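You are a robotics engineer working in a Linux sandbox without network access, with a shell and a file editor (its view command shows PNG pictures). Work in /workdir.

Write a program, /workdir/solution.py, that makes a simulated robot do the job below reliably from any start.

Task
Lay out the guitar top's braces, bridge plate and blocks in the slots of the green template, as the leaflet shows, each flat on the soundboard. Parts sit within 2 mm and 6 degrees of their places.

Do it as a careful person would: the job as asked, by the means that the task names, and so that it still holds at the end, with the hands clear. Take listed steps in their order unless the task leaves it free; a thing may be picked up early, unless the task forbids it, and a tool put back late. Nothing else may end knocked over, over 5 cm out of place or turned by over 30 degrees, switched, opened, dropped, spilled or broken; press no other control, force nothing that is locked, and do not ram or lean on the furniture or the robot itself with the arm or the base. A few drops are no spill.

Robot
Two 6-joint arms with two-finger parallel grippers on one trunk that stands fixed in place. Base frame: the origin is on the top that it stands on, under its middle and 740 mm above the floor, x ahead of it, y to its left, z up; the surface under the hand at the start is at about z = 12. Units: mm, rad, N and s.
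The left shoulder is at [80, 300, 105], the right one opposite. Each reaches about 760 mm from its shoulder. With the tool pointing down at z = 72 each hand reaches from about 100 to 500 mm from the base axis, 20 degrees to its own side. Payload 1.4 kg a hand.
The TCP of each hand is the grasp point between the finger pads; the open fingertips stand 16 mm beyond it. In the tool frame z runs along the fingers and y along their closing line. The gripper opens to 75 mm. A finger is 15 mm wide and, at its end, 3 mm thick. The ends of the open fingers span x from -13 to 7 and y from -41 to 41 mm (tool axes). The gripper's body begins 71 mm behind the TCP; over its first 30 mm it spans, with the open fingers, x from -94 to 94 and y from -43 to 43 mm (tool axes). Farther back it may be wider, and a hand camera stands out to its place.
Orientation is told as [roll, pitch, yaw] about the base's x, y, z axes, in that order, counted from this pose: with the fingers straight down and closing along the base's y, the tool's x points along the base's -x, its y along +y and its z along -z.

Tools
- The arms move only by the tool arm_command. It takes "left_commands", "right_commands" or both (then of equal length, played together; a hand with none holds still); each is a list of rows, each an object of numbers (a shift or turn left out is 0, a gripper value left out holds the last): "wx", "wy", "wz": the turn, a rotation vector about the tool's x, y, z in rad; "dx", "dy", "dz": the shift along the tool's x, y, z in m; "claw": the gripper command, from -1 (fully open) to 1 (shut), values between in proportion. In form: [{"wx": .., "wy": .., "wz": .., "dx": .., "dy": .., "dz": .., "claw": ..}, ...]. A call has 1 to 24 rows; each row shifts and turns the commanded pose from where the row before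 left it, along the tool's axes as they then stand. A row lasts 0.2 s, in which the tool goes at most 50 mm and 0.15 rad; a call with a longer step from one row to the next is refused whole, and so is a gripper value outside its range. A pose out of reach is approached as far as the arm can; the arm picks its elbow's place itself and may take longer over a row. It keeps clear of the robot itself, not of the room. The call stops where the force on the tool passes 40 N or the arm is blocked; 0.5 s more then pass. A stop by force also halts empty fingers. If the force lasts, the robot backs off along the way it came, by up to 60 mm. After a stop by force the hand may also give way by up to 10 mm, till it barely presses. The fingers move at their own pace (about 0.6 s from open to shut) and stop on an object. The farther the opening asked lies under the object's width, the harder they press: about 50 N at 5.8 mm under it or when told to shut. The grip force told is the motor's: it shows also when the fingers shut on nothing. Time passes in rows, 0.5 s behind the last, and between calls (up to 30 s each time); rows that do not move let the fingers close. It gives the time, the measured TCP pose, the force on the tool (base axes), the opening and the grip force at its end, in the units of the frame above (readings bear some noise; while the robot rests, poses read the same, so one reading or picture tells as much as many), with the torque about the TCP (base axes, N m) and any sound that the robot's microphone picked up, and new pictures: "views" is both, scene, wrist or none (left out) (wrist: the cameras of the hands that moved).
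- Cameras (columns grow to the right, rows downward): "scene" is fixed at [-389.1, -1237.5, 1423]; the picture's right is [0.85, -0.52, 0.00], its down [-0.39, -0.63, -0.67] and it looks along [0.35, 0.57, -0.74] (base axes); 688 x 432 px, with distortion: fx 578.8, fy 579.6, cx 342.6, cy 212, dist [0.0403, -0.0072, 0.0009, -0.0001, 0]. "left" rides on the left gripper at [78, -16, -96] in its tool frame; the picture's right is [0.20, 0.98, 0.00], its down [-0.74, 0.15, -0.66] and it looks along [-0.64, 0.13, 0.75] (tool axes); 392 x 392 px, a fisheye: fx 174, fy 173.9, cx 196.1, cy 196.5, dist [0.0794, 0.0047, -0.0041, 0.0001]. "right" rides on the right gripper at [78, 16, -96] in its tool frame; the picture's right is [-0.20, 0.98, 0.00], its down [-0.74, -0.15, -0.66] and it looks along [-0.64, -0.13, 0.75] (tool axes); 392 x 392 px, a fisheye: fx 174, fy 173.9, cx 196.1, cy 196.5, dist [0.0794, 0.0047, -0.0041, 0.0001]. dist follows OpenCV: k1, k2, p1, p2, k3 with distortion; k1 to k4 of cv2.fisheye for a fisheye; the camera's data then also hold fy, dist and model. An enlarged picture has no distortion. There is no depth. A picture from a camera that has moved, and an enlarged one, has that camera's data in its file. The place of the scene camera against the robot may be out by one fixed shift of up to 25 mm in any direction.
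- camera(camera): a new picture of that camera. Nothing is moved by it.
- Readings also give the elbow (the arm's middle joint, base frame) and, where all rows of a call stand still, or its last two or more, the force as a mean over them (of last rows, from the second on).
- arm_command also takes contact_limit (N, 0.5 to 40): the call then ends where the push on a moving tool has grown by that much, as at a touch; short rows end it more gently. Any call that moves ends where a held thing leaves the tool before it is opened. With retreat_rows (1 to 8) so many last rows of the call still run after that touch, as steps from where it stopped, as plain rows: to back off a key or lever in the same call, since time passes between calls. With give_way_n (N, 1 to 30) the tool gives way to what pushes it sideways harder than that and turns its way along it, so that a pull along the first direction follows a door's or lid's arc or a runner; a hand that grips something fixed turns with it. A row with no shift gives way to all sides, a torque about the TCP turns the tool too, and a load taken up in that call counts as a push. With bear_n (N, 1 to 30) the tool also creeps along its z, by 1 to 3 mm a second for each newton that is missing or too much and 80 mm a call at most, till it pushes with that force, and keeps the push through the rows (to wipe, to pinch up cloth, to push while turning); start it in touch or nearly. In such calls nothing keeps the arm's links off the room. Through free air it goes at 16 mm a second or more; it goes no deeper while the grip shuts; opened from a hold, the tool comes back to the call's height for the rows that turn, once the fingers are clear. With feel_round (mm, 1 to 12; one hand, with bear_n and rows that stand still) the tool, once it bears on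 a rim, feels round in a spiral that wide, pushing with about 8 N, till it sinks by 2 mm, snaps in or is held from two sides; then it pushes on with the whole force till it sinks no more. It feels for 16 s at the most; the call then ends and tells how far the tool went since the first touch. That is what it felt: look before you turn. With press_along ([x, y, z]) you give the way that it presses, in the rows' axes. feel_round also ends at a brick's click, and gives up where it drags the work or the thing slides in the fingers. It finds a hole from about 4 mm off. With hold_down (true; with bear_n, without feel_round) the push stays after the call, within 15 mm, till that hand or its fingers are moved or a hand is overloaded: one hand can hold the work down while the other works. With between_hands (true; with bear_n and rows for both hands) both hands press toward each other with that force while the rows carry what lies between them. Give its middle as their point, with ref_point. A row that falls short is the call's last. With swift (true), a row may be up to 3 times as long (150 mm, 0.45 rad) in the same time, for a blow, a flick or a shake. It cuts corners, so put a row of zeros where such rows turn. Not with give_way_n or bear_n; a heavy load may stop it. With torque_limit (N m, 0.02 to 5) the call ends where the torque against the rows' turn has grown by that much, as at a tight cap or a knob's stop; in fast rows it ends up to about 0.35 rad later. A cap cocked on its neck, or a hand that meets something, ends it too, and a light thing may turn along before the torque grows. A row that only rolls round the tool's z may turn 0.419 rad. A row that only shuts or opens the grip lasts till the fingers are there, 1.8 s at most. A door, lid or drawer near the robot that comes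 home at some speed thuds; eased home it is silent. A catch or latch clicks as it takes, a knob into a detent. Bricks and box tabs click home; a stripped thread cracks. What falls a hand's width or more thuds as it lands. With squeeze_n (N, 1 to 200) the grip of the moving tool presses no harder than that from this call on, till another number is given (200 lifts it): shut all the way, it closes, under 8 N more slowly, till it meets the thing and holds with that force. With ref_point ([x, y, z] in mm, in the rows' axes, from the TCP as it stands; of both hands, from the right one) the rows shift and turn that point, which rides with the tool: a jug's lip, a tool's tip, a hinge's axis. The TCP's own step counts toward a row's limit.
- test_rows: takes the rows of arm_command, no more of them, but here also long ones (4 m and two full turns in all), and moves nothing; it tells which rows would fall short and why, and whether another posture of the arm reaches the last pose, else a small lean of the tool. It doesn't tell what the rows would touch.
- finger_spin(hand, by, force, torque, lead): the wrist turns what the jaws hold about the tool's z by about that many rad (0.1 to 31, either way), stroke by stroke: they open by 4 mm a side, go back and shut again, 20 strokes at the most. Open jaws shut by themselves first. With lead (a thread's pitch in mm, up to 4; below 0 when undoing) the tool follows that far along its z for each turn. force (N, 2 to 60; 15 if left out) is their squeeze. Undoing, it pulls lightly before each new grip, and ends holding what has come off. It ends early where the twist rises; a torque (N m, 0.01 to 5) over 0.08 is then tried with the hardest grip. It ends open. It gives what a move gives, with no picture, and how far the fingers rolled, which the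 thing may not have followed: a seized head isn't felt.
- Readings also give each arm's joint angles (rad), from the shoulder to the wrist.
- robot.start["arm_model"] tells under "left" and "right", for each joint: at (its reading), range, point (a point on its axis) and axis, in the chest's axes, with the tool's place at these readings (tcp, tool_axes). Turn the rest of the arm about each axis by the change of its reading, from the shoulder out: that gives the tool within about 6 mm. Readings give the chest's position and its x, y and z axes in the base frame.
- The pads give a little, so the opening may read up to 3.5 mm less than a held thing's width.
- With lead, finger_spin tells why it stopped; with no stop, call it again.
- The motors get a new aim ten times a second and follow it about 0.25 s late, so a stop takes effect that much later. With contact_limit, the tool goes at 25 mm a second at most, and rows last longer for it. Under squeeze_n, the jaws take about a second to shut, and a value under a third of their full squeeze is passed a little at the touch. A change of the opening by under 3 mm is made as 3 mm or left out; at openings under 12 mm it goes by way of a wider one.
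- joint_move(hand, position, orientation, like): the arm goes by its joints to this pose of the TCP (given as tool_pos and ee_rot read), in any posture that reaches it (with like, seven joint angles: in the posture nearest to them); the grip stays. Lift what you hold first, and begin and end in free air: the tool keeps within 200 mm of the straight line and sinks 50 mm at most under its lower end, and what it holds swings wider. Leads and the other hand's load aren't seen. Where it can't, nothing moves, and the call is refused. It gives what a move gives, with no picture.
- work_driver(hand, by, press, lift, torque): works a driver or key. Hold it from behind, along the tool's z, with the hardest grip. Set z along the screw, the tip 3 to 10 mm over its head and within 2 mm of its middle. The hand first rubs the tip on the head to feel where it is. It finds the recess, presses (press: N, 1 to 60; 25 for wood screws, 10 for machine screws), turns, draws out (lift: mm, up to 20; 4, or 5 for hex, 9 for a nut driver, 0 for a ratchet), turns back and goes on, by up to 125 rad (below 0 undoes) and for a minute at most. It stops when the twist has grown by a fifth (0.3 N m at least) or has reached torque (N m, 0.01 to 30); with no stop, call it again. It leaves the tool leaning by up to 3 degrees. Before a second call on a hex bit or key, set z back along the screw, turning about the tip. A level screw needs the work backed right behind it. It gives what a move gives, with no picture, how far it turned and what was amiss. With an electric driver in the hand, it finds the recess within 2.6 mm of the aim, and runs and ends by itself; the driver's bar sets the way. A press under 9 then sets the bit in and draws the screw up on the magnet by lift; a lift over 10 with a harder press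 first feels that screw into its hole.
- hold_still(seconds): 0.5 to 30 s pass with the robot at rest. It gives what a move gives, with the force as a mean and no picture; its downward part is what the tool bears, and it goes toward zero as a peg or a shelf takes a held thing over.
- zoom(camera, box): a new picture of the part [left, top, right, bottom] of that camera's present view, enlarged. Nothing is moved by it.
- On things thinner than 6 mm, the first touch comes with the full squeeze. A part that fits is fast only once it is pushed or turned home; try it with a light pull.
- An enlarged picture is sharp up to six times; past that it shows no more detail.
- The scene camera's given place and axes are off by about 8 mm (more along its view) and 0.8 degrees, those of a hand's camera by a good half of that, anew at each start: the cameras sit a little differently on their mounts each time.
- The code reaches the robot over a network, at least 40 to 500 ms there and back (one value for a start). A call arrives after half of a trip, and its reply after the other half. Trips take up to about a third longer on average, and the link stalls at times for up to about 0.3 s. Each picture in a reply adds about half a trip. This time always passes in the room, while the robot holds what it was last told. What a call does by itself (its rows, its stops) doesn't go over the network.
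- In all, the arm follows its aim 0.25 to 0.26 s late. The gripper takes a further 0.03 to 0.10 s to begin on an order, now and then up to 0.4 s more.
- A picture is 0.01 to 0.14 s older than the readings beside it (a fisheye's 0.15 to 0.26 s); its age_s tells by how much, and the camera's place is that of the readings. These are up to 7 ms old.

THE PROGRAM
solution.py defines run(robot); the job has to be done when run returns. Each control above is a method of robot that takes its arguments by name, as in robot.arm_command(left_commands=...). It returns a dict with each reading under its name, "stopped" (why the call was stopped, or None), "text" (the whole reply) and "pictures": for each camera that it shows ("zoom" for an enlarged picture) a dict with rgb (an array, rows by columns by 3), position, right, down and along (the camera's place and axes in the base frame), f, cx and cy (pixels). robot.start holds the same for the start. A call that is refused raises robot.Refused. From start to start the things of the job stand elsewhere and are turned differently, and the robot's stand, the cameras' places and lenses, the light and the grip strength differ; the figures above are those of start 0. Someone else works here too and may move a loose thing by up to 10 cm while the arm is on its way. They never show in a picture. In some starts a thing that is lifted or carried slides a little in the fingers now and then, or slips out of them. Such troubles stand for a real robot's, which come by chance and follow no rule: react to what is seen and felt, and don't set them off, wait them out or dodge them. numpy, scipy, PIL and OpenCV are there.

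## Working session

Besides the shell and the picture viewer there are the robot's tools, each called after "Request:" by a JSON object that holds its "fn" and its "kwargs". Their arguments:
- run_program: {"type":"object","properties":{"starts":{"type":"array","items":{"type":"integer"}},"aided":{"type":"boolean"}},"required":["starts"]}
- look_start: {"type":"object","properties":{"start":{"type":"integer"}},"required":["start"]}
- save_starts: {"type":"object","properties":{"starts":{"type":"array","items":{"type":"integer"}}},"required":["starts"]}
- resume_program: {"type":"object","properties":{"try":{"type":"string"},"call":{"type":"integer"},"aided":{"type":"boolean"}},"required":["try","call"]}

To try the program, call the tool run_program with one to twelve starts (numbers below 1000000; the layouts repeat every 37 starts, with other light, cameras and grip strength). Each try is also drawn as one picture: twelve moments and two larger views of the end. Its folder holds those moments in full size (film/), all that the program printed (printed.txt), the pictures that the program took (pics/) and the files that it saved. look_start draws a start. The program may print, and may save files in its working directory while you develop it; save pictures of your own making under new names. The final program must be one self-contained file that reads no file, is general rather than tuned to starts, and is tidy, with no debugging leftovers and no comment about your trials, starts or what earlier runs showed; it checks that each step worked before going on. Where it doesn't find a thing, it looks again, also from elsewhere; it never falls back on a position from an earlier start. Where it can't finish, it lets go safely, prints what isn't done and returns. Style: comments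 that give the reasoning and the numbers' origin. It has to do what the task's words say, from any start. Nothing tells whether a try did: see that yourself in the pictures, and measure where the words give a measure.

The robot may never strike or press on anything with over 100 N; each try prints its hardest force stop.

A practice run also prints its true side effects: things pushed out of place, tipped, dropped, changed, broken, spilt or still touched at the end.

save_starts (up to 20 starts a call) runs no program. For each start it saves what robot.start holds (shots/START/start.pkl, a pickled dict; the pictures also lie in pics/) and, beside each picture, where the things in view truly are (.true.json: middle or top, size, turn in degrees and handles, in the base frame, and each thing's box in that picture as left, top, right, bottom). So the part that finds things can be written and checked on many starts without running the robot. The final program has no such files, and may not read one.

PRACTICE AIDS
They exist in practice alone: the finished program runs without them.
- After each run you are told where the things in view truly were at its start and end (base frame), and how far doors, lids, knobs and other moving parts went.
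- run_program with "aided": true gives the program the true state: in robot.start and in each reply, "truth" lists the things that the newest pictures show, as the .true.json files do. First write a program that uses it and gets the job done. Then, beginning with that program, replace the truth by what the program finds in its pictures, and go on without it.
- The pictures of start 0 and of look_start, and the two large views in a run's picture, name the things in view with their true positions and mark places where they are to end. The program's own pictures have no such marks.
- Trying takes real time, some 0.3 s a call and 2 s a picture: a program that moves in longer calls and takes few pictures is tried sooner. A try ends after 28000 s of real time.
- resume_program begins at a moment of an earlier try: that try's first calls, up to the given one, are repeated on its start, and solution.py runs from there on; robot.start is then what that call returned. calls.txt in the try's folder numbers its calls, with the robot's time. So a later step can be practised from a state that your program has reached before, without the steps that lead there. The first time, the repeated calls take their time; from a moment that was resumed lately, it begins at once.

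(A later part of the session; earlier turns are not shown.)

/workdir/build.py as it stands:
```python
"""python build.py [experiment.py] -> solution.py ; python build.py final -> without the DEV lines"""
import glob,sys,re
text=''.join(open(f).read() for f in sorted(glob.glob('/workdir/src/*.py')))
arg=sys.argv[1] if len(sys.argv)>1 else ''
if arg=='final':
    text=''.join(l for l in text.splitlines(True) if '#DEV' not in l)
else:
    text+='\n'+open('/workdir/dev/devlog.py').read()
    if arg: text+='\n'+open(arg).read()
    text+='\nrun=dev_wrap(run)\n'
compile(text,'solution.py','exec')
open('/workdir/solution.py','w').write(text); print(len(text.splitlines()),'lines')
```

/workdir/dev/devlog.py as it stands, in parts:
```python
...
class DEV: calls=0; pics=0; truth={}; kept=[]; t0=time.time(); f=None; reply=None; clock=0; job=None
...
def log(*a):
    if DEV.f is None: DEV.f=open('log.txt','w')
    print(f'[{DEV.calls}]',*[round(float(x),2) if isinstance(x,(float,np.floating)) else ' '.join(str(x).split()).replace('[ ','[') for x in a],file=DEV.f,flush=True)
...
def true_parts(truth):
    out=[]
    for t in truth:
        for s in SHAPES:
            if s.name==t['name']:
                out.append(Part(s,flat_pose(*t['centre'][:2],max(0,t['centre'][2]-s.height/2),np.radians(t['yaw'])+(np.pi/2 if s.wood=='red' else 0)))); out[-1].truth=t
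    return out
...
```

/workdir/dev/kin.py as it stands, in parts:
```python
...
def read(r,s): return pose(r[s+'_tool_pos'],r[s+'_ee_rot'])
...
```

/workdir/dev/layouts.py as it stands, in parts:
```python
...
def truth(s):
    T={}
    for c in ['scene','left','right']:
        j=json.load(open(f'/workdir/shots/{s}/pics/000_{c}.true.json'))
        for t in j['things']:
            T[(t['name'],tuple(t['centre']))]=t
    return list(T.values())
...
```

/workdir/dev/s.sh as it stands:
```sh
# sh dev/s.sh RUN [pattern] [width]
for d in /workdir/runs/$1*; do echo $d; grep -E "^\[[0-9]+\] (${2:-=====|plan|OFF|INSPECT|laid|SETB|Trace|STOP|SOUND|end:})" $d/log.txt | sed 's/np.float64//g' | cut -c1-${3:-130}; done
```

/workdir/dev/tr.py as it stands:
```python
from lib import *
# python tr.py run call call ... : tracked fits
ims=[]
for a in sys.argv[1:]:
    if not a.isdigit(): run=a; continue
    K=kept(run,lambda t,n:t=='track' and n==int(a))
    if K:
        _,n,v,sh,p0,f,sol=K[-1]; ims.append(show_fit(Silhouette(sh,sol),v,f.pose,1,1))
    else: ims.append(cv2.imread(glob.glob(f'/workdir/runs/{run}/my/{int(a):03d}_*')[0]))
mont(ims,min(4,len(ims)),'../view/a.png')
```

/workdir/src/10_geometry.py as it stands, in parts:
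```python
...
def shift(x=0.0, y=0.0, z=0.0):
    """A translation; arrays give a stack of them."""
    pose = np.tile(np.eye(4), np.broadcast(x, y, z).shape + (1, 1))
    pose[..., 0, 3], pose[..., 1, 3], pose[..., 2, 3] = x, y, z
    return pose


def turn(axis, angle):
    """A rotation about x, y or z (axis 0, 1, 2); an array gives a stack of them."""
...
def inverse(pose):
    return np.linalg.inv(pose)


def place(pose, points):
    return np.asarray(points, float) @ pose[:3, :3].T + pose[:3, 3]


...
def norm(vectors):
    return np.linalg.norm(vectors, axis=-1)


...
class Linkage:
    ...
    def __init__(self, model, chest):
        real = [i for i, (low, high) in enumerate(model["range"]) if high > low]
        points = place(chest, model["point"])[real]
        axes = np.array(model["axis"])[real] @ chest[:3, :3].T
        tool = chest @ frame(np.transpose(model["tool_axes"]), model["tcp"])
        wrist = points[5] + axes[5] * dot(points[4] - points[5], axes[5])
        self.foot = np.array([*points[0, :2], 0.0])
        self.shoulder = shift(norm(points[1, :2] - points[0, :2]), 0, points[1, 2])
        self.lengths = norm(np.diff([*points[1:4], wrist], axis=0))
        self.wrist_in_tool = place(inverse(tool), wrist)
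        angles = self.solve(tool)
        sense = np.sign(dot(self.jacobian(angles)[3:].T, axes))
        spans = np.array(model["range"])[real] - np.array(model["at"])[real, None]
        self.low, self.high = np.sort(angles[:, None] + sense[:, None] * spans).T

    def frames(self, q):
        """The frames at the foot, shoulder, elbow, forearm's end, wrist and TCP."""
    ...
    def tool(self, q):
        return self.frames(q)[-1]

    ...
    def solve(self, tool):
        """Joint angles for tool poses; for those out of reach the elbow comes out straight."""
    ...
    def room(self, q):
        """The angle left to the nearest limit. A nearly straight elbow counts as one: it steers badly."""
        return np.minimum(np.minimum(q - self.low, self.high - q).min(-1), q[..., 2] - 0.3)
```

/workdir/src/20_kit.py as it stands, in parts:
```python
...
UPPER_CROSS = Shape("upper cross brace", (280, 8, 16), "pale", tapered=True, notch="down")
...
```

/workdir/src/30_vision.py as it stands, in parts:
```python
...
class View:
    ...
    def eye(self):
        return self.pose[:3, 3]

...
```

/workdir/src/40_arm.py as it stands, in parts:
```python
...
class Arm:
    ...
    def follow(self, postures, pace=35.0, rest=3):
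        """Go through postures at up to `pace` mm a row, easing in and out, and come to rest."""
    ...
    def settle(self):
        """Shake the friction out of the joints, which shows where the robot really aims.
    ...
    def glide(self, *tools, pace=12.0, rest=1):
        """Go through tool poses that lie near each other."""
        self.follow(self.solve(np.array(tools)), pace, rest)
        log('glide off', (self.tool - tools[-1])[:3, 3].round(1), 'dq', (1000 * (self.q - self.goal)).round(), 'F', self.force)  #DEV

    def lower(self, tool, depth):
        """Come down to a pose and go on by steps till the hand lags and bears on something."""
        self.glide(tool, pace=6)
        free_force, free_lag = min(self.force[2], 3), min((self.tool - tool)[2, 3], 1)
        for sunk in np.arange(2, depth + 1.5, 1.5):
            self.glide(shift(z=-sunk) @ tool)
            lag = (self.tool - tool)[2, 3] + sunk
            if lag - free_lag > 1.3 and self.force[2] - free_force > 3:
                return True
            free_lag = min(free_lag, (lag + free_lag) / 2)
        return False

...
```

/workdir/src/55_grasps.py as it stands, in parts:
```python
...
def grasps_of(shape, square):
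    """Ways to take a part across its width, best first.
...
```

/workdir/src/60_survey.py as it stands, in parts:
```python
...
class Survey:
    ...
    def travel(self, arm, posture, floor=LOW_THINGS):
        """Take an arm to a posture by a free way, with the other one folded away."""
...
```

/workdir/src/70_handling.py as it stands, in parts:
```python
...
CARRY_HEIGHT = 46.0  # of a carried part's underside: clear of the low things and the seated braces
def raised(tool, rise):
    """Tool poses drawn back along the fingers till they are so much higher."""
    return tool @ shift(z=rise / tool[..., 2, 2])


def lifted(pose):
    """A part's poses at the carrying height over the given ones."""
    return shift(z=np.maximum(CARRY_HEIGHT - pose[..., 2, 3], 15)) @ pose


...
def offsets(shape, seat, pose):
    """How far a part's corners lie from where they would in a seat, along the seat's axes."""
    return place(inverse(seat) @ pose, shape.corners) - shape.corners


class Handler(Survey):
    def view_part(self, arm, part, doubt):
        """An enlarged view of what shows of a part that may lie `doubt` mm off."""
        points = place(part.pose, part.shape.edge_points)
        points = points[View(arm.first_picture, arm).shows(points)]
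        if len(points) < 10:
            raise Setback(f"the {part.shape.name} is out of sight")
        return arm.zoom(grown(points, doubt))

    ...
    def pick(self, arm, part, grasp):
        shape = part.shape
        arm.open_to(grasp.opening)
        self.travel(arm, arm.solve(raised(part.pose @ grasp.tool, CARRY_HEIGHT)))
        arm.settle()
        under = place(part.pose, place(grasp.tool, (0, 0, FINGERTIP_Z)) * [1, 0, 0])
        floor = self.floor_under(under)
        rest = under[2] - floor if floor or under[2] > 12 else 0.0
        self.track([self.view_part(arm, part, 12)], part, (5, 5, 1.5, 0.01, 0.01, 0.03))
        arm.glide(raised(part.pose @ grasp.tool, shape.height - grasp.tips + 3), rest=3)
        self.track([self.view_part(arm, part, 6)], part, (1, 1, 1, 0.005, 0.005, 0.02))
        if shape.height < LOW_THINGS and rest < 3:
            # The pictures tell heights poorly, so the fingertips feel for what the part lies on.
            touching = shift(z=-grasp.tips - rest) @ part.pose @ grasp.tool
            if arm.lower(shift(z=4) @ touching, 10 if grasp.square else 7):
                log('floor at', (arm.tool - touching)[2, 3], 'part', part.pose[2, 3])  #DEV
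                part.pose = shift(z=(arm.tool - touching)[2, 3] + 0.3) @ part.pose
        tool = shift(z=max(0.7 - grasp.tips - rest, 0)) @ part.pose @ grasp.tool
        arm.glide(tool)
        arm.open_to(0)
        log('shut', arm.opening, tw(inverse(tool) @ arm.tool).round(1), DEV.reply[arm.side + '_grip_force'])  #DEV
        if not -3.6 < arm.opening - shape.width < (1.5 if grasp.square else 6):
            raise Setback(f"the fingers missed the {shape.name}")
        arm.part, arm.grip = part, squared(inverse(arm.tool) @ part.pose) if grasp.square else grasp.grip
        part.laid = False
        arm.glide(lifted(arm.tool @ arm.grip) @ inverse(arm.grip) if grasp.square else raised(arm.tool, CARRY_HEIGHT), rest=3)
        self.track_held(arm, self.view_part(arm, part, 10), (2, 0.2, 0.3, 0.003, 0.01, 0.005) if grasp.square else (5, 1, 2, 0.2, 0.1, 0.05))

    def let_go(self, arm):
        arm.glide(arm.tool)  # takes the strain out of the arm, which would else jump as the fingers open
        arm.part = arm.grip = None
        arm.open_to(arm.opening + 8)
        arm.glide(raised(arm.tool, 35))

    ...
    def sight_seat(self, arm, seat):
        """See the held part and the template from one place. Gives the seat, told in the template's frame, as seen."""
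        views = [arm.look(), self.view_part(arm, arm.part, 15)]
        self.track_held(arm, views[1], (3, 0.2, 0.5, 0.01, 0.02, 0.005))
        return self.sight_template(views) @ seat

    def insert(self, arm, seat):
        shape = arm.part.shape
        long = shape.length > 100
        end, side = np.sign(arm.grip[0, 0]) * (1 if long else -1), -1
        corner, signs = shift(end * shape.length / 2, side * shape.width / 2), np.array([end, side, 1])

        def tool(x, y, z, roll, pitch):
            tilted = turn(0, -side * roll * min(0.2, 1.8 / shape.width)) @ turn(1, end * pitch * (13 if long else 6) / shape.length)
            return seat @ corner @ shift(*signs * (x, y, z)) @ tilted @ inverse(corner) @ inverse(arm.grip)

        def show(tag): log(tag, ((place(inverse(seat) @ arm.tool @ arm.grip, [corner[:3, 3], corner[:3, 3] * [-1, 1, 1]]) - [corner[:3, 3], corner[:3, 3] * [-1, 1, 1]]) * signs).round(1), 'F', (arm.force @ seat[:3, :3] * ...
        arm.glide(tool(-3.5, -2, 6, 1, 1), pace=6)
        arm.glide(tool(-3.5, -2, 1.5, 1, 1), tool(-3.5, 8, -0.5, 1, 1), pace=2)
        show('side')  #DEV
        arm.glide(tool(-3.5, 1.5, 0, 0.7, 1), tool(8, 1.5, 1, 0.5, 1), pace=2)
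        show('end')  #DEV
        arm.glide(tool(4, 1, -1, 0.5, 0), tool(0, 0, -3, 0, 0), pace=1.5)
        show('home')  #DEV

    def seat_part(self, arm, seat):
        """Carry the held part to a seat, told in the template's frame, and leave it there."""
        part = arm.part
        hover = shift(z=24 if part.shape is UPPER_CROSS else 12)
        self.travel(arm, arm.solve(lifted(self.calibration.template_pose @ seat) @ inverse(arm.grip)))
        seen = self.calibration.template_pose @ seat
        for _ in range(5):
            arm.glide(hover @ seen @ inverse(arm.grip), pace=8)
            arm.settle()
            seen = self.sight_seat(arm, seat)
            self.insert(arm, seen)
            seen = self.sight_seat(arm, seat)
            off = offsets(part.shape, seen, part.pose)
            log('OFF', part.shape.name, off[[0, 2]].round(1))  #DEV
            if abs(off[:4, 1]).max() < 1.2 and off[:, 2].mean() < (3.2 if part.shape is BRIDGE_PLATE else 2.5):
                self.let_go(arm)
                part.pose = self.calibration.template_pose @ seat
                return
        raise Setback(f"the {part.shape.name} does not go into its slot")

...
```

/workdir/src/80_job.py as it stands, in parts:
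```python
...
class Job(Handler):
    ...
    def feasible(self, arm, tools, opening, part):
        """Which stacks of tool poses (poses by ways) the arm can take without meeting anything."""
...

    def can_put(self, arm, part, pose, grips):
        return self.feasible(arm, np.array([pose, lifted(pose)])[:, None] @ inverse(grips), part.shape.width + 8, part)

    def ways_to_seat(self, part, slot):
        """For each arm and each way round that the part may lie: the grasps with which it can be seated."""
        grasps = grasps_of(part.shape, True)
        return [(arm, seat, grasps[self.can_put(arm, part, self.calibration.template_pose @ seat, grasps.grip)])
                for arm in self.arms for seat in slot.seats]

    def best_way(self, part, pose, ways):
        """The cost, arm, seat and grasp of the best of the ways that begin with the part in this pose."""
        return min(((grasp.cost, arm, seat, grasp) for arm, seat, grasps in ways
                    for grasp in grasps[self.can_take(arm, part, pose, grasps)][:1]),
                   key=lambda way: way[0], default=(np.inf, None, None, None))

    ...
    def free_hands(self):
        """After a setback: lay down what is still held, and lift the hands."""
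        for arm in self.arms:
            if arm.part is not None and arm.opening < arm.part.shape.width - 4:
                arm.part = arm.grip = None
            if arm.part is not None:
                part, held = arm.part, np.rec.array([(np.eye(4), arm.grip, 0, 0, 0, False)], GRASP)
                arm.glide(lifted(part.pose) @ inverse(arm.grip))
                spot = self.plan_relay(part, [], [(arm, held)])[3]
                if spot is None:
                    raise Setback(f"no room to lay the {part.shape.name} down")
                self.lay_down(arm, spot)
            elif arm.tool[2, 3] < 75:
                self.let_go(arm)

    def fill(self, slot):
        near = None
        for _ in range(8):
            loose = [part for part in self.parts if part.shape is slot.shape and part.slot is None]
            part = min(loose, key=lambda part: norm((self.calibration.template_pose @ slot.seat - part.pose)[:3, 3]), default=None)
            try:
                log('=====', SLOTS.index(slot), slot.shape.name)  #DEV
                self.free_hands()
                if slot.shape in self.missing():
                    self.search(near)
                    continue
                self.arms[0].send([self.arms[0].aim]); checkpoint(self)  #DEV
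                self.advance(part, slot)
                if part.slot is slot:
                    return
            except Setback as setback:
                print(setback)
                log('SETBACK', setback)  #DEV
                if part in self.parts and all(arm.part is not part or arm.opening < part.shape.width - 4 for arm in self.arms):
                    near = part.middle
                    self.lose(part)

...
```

```bash
cd /workdir; sh dev/s.sh 023 | head -120
```

```text
/workdir/runs/023_start0
[120] ===== 0 flat brace
[121] plan relay flat brace inf 3.21 left False 0.0 [170. 80. 0. 0. 0. -93.4]
[146] laid True [1.4 0.2 2.3 0.2 -0.3 0. ]
[149] ===== 0 flat brace
[153] plan direct flat brace 0.16 left [-14.3 0. 22.3 180. -8. 180. ]
[174] SETBACK the left arm does not reach that far
[174] ===== 0 flat brace
[174] SETBACK the left arm does not reach that far
[174] ===== 0 flat brace
[174] SETBACK the left arm does not reach that far
[174] ===== 0 flat brace
[174] SETBACK the left arm does not reach that far
[174] ===== 0 flat brace
[174] SETBACK the left arm does not reach that far
[174] ===== 0 flat brace
[174] SETBACK the left arm does not reach that far
[174] ===== 0 flat brace
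[174] SETBACK the left arm does not reach that far
[174] ===== 1 bridge plate
[174] SETBACK the left arm does not reach that far
[174] ===== 1 bridge plate
[174] SETBACK the left arm does not reach that far
[174] ===== 1 bridge plate
[174] SETBACK the left arm does not reach that far
[174] ===== 1 bridge plate
[174] SETBACK the left arm does not reach that far
[174] ===== 1 bridge plate
[174] SETBACK the left arm does not reach that far
[174] ===== 1 bridge plate
[174] SETBACK the left arm does not reach that far
[174] ===== 1 bridge plate
[174] SETBACK the left arm does not reach that far
[174] ===== 1 bridge plate
[174] SETBACK the left arm does not reach that far
[174] ===== 2 lower cross brace
[174] SETBACK the left arm does not reach that far
[174] ===== 2 lower cross brace
[174] SETBACK the left arm does not reach that far
[174] ===== 2 lower cross brace
[174] SETBACK the left arm does not reach that far
[174] ===== 2 lower cross brace
[174] SETBACK the left arm does not reach that far
[174] ===== 2 lower cross brace
[174] SETBACK the left arm does not reach that far
[174] ===== 2 lower cross brace
[174] SETBACK the left arm does not reach that far
[174] ===== 2 lower cross brace
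[174] SETBACK the left arm does not reach that far
[174] ===== 2 lower cross brace
[174] SETBACK the left arm does not reach that far
[174] ===== 3 upper cross brace
[174] SETBACK the left arm does not reach that far
[174] ===== 3 upper cross brace
[174] SETBACK the left arm does not reach that far
[174] ===== 3 upper cross brace
[174] SETBACK the left arm does not reach that far
[174] ===== 3 upper cross brace
[174] SETBACK the left arm does not reach that far
[174] ===== 3 upper cross brace
[174] SETBACK the left arm does not reach that far
[174] ===== 3 upper cross brace
[174] SETBACK the left arm does not reach that far
[174] ===== 3 upper cross brace
[174] SETBACK the left arm does not reach that far
[174] ===== 3 upper cross brace
[174] SETBACK the left arm does not reach that far
[174] ===== 4 long finger brace
[174] SETBACK the left arm does not reach that far
[174] ===== 4 long finger brace
[174] SETBACK the left arm does not reach that far
[174] ===== 4 long finger brace
[174] SETBACK the left arm does not reach that far
[174] ===== 4 long finger brace
[174] SETBACK the left arm does not reach that far
[174] ===== 4 long finger brace
[174] SETBACK the left arm does not reach that far
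[174] ===== 4 long finger brace
[174] SETBACK the left arm does not reach that far
[174] ===== 4 long finger brace
[174] SETBACK the left arm does not reach that far
[174] ===== 4 long finger brace
[174] SETBACK the left arm does not reach that far
[174] ===== 5 short finger brace
[174] SETBACK the left arm does not reach that far
[174] ===== 5 short finger brace
[174] SETBACK the left arm does not reach that far
[174] ===== 5 short finger brace
[174] SETBACK the left arm does not reach that far
[174] ===== 5 short finger brace
[174] SETBACK the left arm does not reach that far
[174] ===== 5 short finger brace
[174] SETBACK the left arm does not reach that far
[174] ===== 5 short finger brace
[174] SETBACK the left arm does not reach that far
[174] ===== 5 short finger brace
[174] SETBACK the left arm does not reach that far
[174] ===== 5 short finger brace
[174] SETBACK the left arm does not reach that far
[174] ===== 6 long finger brace
[174] SETBACK the left arm does not reach that far
[174] ===== 6 long finger brace
[174] SETBACK the left arm does not reach that far
[174] ===== 6 long finger brace
[174] SETBACK the left arm does not reach that far
[174] ===== 6 long finger brace
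[174] SETBACK the left arm does not reach that far
[174] ===== 6 long finger brace
[174] SETBACK the left arm does not reach that far
[174] ===== 6 long finger brace
[174] SETBACK the left arm does not reach that far
[174] ===== 6 long finger brace
[174] SETBACK the left arm does not reach that far
[174] ===== 6 long finger brace
[174] SETBACK the left arm does not reach that far
[174] ===== 7 short finger brace
[174] SETBACK the left arm does not reach that far
[174] ===== 7 short finger brace
[174] SETBACK the left arm does not reach that far
[174] ===== 7 short finger brace
```

```bash
cd /workdir && grep -v box runs/023_start0/log.txt | head -62 | cut -c1-130 | sed 's/dq \[[^]]*\]//' ; cd dev; rm -f ../view/a.png; python tr.py 023_start0 $(grep track ../runs/023_start0/log.txt | sed 's/^\[\([0-9]*\)\].*/\1/' | head -8)
```

```text
[120] restored /workdir/runs/022_start0/cp/120.pkl 0.0
[120] ===== 0 flat brace
[121] CHECKPOINT
[121] plan relay flat brace inf 3.21 left False 0.0 [170. 80. 0. 0. 0. -93.4]
[127] settle [1.31 -0.25 0.64 -0.21 0.1 0.27]
[128] track flat brace 1.0 64 [-2.9 -1.8 -0.2 -0. 0.1 -0.3] z 5.63
[129] glide off [1.4 -1.1 0.4]  F [0.07 0.71 1.44]
[130] track flat brace 1.0 70 [0.3 -0.1 0.1 0. -0.1 -0. ] z 5.73
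[131] glide off [0.5 -0.2 0.1]  F [0.4 0.3 1.2]
[132] glide off [0.9 0.3 -0.1]  F [0.5 -0.4 2.8]
[133] glide off [1.9 -0.2 -0.4]  F [-1.1 1. 0.5]
[134] glide off [2.2 -0.5 -0.4]  F [-1. 0.6 1.8]
[135] glide off [1.2 -0.2 0.1]  F [3.7 -2.6 4.7]
[136] glide off [0.9 -0.6 1.5]  F [4.2 -1. 6.5]
[136] floor at -2.48 part 5.73
[137] glide off [-0.4 0.3 0.4]  F [0.5 0.2 -2.1]
[138] shut 13.9 [0.4 0.6 -0.5 0. -0. -0.1] 49.5
[139] glide off [0.8 1.1 -0.4]  F [0.49 -0.72 -2.43]
[140] track flat brace 1.0 38 [0.3 0.5 0.6 -2.1 -0.9 -0.3] z 50.97
[142] settle [0.12 -0.02 -0.9 -0.04 0.25 0.08]
[143] glide off [0.5 -1.2 -0.3]  F [-0.2 -0.3 1.6]
[144] glide off [0.3 -1.4 -0.6]  F [0.2 0.7 1.4]
[145] glide off [0. -1.7 0.2]  F [0.4 1.4 2.7]
[146] glide off [0. -1.4 1.3]  F [0.9 -3.6 10.4]
[146] laid True [1.4 0.2 2.3 0.2 -0.3 0. ]
[147] glide off [1.1 -1. 0.3]  F [-0.9 3. -0.4]
[149] glide off [0.8 1.4 -0.6]  F [0.9 -0.3 -2.5]
[149] ===== 0 flat brace
[150] glide off [1.1 1. 0.2]  F [0.6 -2.3 0. ]
[152] glide off [0.8 2.4 0. ]  F [-0.4 1. -1.6]
[153] CHECKPOINT
[153] plan direct flat brace 0.16 left [-14.3 0. 22.3 180. -8. 180. ]
[156] settle [0.64 1.1 0.83 0.05 -0.01 -0.32]
[157] track flat brace 1.0 63 [-0.6 0. 0.5 -0. -0.3 1. ] z 1.76
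[158] glide off [0.8 -1.3 1.3]  F [0.64 0.7 1.87]
[159] track flat brace 1.0 58 [0.2 -0.9 -0.4 0. -0. -0.2] z 1.39
[160] glide off [0.6 0.1 0.6]  F [-0.2 -0.9 2. ]
[161] glide off [0.4 0.1 -0.1]  F [1. 0.6 1.9]
[162] glide off [0.8 0.1 -0.1]  F [0.3 0.9 3. ]
[163] glide off [0.5 0.1 1.2]  F [1.2 -0.7 8.1]
[164] glide off [0.2 -0.2 2.6]  F [1.3 -0.3 10.5]
[164] floor at 0.09 part 1.39
[165] glide off [0.9 1.1 -0.3]  F [-0.4 -0.9 -2.7]
[166] shut 13.9 [0.5 0.2 -0.3 -0.2 0.1 0. ] 50.0
[167] glide off [0.8 0.6 0.2]  F [-0.23 -0.3 -2.69]
[168] track flat brace 1.0 37 [0.5 0.1 0. -0. 0.2 -0.2] z 46.26
[170] glide off [-0.2 -1. -0.7]  F [5.5 -6.9 1.3]
[171] settle [0.41 -0.34 -0.59 0.09 -0.18 -0.03]
[173] track flat brace 0.79 30 [-0.2 0.1 0.2 -0.1 0.1 -0.1] z 27.63
[173] sight left 0.84 455 [-0.21 -0.12 0.21 -0.45 -0.43 0.09]
[174] glide off [-0.1 0. 0.8]  F [-4.1 8.3 -1.9]
[174] SETBACK the left arm does not reach that far
[174] ===== 0 flat brace
[174] SETBACK the left arm does not reach that far
[174] ===== 0 flat brace
[174] SETBACK the left arm does not reach that far
[174] ===== 0 flat brace
[174] SETBACK the left arm does not reach that far
[174] ===== 0 flat brace
[174] SETBACK the left arm does not reach that far
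[174] ===== 0 flat brace
[174] SETBACK the left arm does not reach that far
```

View /workdir/view/a.png

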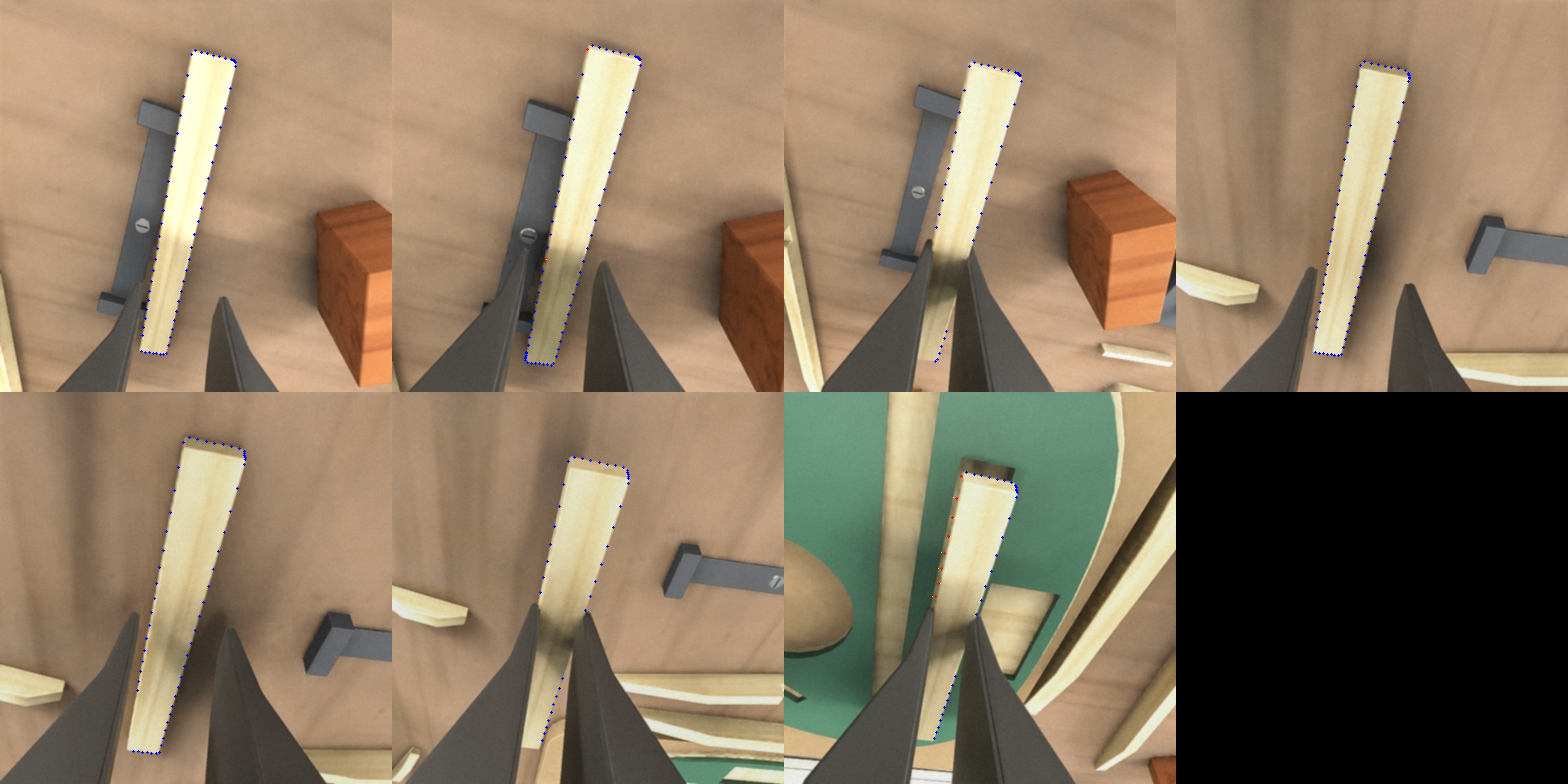

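```bash
cd /workdir && cat > dev/ed.py <<'E'
import glob
def sub(f,a,b):
    f=glob.glob(f'/workdir/src/{f}*')[0] if f[0].isdigit() else f
    s=open(f).read(); assert s.count(a)>=1,(f,a); open(f,'w').write(s.replace(a,b,1))
def cut(f,a,b,new=''):
    """replace from a up to (not including) b"""
    f=glob.glob(f'/workdir/src/{f}*')[0] if f[0].isdigit() else f
    s=open(f).read(); i=s.index(a); j=s.index(b,i+1) if b else len(s); open(f,'w').write(s[:i]+new+s[j:])
E
PYTHONPATH=dev python - <<'E'
from ed import *
cut('70','    def insert(self','    def seat_part','''    def insert(self, arm, seat, end, side):
        shape = arm.part.shape
        tools = seat @ insertion(shape, end, side) @ inverse(arm.grip)
        c = np.array([(1, 1, 0), (-1, 1, 0)]) * shape.size / 2 * (end, side, 1)  #DEV
        def show(tag): log(tag, ((place(inverse(seat) @ arm.tool @ arm.grip, c) - c) * (end, side, 1)).round(1), 'F', (arm.force @ seat[:3, :3] * (end, side, 1)).round())  #DEV
        arm.glide(tools[0], pace=6)
        arm.glide(*tools[1:3], pace=2)
        show('side')  #DEV
        arm.glide(*tools[3:5], pace=2)
        show('end')  #DEV
        arm.glide(*tools[5:], pace=1.5)
        show('home')  #DEV

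''')
sub('70','class Handler(Survey):','''def insertion(shape, end, side):
    """The poses, in its seat's frame, at which a part is aimed to work it into its slot."""
    x, y, z, roll, pitch = np.transpose([
        (-3.5, -2, 6, 1, 1), (-3.5, -2, 1.5, 1, 1), (-3.5, 8, -0.5, 1, 1),
        (-3.5, 1.5, 0, 0.7, 1), (8, 1.5, 1, 0.5, 1),
        (4, 1, -1, 0.5, 0), (0, 0, -3, 0, 0)])
    corner = shift(end * shape.length / 2, side * shape.width / 2)
    tilt = turn(0, -side * roll * min(0.2, 1.8 / shape.width)) @ turn(1, end * pitch * (13 if shape.length > 100 else 6) / shape.length)
    return corner @ shift(end * x, side * y, z) @ tilt @ inverse(corner)


class Handler(Survey):''')
sub('70','self.insert(arm, seen)','self.insert(arm, seen, np.sign(arm.grip[0, 0]) * (1 if part.shape.length > 100 else -1) * (-1) ** attempt, -1)')
sub('70','for _ in range(5):','for attempt in range(5):')
cut('80','    def can_put(','    def best_way','''    def can_put(self, arm, part, pose, grips):
        return self.feasible(arm, np.array([pose, lifted(pose)])[:, None] @ inverse(grips), part.shape.width + 8, part)

    def ways_to_seat(self, part, slot):
        """For each arm and each way round that the part may lie: the grasps with which it can be seated."""
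        grasps, ways = grasps_of(part.shape, True), []
        tools = np.vstack([insertion(part.shape, end, -1) for end in (1, -1)])[:, None] @ grasps.tool
        for arm, seat in itertools.product(self.arms, slot.seats):
            pose = self.calibration.template_pose @ seat
            reached = grasps[(arm.linkage.room(arm.solve(pose @ tools)) > 0.04).all(0)]
            ways.append((arm, seat, reached[self.can_put(arm, part, pose, reached.grip)]))
        return ways

''')
sub('80','''                arm.glide(lifted(part.pose) @ inverse(arm.grip))
''','''                arm.lift(lifted(part.pose) @ inverse(arm.grip))
''')
sub('70','arm.glide(raised(arm.tool, 35))','arm.lift(raised(arm.tool, 35))')
sub('40','    def lower(self','''    def lift(self, tool):
        """Rise to a pose, or, if that is out of reach, about as high by leaning the upper arm back."""
        posture = self.solve(tool)
        if self.linkage.room(posture) < 0.02:
            lever = norm(self.tool[:2, 3] - self.linkage.foot[:2])
            posture = self.goal - np.eye(6)[1] * min((tool - self.tool)[2, 3] / lever, 0.3)
        self.follow([np.clip(posture, self.linkage.low + 0.02, self.linkage.high - 0.02)], 12)

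    def lower(self''')
sub('10','''        self.low, self.high = np.sort(angles[:, None] + sense[:, None] * spans).T
''','''        self.low, self.high = np.sort(angles[:, None] + sense[:, None] * spans).T
        self.low[2] = 0.3  # a nearly straight elbow steers badly
''')
cut('10','        """The angle left to the nearest limit.',None,'''        """The angle left to the nearest limit."""
        return np.minimum(q - self.low, self.high - q).min(-1)
''')
sub('70','arm.glide(lifted(arm.tool @ arm.grip) @ inverse(arm.grip) if grasp.square else raised(arm.tool, CARRY_HEIGHT), rest=3)','arm.lift(lifted(arm.tool @ arm.grip) @ inverse(arm.grip) if grasp.square else raised(arm.tool, CARRY_HEIGHT))')
sub('80',"                print(setback)\n","")
E
cat > dev/e10.py <<'E'
_seat_part=Handler.seat_part
def truth_near(part):
    p=min((p for p in true_parts(getattr(DEV,'last_truth',[])) if p.shape is part.shape),key=lambda p:norm(p.middle-part.middle),default=None)
    return p and (p.truth['tilt'],p.truth['foot_top_z'][0]-15,p.truth['foot_top_z'][1]-15-part.shape.height)
def trial_seat(self,arm,seat):
    part=arm.part; hover=shift(z=24 if part.shape is UPPER_CROSS else 12)
    seen=self.calibration.template_pose@seat
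    self.travel(arm,arm.solve(lifted(seen)@inverse(arm.grip)))
    for e in (1,-1,1,-1):
        arm.glide(hover@seen@inverse(arm.grip),pace=8); arm.settle(); seen=self.sight_seat(arm,seat)
        end=np.sign(arm.grip[0,0])*e
        self.insert(arm,seen,end,-1); seen=self.sight_seat(arm,seat); off=offsets(part.shape,seen,part.pose)
        c=np.array([(1,1,0),(-1,1,0)])*part.shape.size/2*(end,-1,1)
        log('TRIAL',part.shape.name,e,((place(inverse(seen)@part.pose,c)-c)*(end,-1,1)).round(1),truth_near(part))
    arm.glide(hover@seen@inverse(arm.grip),pace=8)
    _seat_part(self,arm,seat)
Handler.seat_part=trial_seat
E
python build.py dev/e10.py
```

```text
1925 lines
```

Request:
{"fn": "run_program", "kwargs": {"starts": [0,7], "aided": true}}

```text
start 0: the program ran to its end; ended at 5221 s after 2971 calls; force stops 0; side effects: none; picture: runs/024_start0/film.png
truly, at the start (base frame, mm): lower cross brace middle [360.0, 31.0, 8.0], turned 10.0 degrees; upper cross brace middle [383.0, -484.0, 8.0], turned 4.0 degrees; transverse bar middle [336.0, -28.0, 8.0], turned -1.0 degrees; flat brace middle [279.0, 106.0, 8.0], turned 6.0 degrees; long tone bar middle [294.0, -541.0, 7.0], turned 0.0 degrees; short tone bar middle [60.0, -453.0, 7.0], turned -139.0 degrees; long finger brace middle [89.0, -130.0, 6.0], turned -116.0 degrees; short finger brace middle [122.0, 50.0, 6.0], turned -14.0 degrees; long finger brace middle [210.0, -604.0, 6.0], turned 117.0 degrees; short finger brace middle [150.0, -464.0, 6.0], turned 140.0 degrees; bridge plate middle [421.0, -596.0, 10.0], turned 3.0 degrees; neck block middle [268.0, 189.0, 29.0], turned 120.0 degrees; end block middle [473.0, 115.0, 33.0], turned 24.0 degrees; pickup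 cover middle [429.0, 340.0, 12.0], turned -95.0 degrees; maple spacer middle [359.0, 285.0, 5.0], turned -87.0 degrees; pole piece middle [299.0, 315.0, 19.0], turned -90.0 degrees
truly, at the end (base frame, mm): lower cross brace middle [372.0, -250.0, 23.0], turned -46.0 degrees; upper cross brace middle [139.0, -155.0, 8.0], turned -83.0 degrees; transverse bar middle [336.0, -30.0, 8.0], turned 0.0 degrees; flat brace middle [354.0, -93.0, 18.0], turned 180.0 degrees; long tone bar middle [342.0, -355.0, 22.0], turned 20.0 degrees; short tone bar middle [383.0, -382.0, 22.0], turned 20.0 degrees; short finger brace middle [122.0, 50.0, 6.0], turned -14.0 degrees; long finger brace middle [440.0, -263.0, 21.0], turned -136.0 degrees; short finger brace middle [242.0, -302.0, 21.0], turned 135.0 degrees; bridge plate middle [354.0, -289.0, 17.0], turned -90.0 degrees; neck block middle [354.0, -67.0, 44.0], turned 89.0 degrees; end block middle [433.0, 34.0, 33.0], turned -180.0 degrees; bar magnet middle [247.0, 530.0, 5.0], turned -86.0 degrees; pole piece middle [254.0, 275.0, 19.0], turned -90.0 degrees; pole piece middle [299.0, 275.0, 19.0], turned -90.0 degrees; maple spacer middle [359.0, 385.0, 5.0], turned -93.0 degrees
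Not done: ['upper cross brace', 'short finger brace', 'transverse bar', 'end block']

start 7: the program ran to its end; ended at 5324 s after 3058 calls; force stops 1, the hardest at 40 N; side effects: none; picture: runs/024_start7/film.png
truly, at the start (base frame, mm): lower cross brace middle [256.0, -82.0, 8.0], turned -3.0 degrees; upper cross brace middle [95.0, -588.0, 8.0], turned 90.0 degrees; transverse bar middle [190.0, 73.0, 8.0], turned -19.0 degrees; flat brace middle [343.0, -33.0, 3.0], turned 1.0 degrees; long tone bar middle [371.0, -672.0, 7.0], turned 82.0 degrees; short tone bar middle [285.0, -739.0, 7.0], turned 89.0 degrees; long finger brace middle [640.0, -62.0, 6.0], turned -63.0 degrees; short finger brace middle [297.0, -117.0, 6.0], turned 13.0 degrees; long finger brace middle [100.0, -788.0, 6.0], turned 107.0 degrees; short finger brace middle [48.0, -604.0, 6.0], turned -165.0 degrees; bridge plate middle [419.0, -697.0, 10.0], turned 0.0 degrees; neck block middle [508.0, 110.0, 29.0], turned 103.0 degrees; end block middle [466.0, 28.0, 33.0], turned -36.0 degrees; pickup cover middle [429.0, 240.0, 12.0], turned -95.0 degrees; maple spacer middle [359.0, 285.0, 5.0], turned -93.0 degrees; pole piece middle [299.0, 295.0, 19.0], turned -90.0 degrees
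truly, at the end (base frame, mm): lower cross brace middle [388.0, -363.0, 23.0], turned -47.0 degrees; upper cross brace middle [155.0, -333.0, 8.0], turned 91.0 degrees; transverse bar middle [354.0, -216.0, 23.0], turned 180.0 degrees; flat brace middle [353.0, -193.0, 18.0], turned 180.0 degrees; long tone bar middle [342.0, -455.0, 22.0], turned 20.0 degrees; short tone bar middle [383.0, -482.0, 22.0], turned -160.0 degrees; long finger brace middle [440.0, -362.0, 21.0], turned 45.0 degrees; short finger brace middle [179.0, -17.0, 6.0], turned 59.0 degrees; long finger brace middle [268.0, -363.0, 21.0], turned 135.0 degrees; short finger brace middle [242.0, -402.0, 21.0], turned -44.0 degrees; bridge plate middle [79.0, -139.0, 2.0], turned 98.0 degrees; neck block middle [118.0, -15.0, 29.0], turned 153.0 degrees; end block middle [354.0, -537.0, 48.0], turned 90.0 degrees; bar magnet middle [247.0, 430.0, 5.0], turned -86.0 degrees; pickup base plate middle [254.0, 595.0, 18.0], turned -90.0 degrees; pole piece middle [254.0, 295.0, 19.0], turned -90.0 degrees
Not done: ['bridge plate', 'upper cross brace', 'short finger brace', 'neck block']
```

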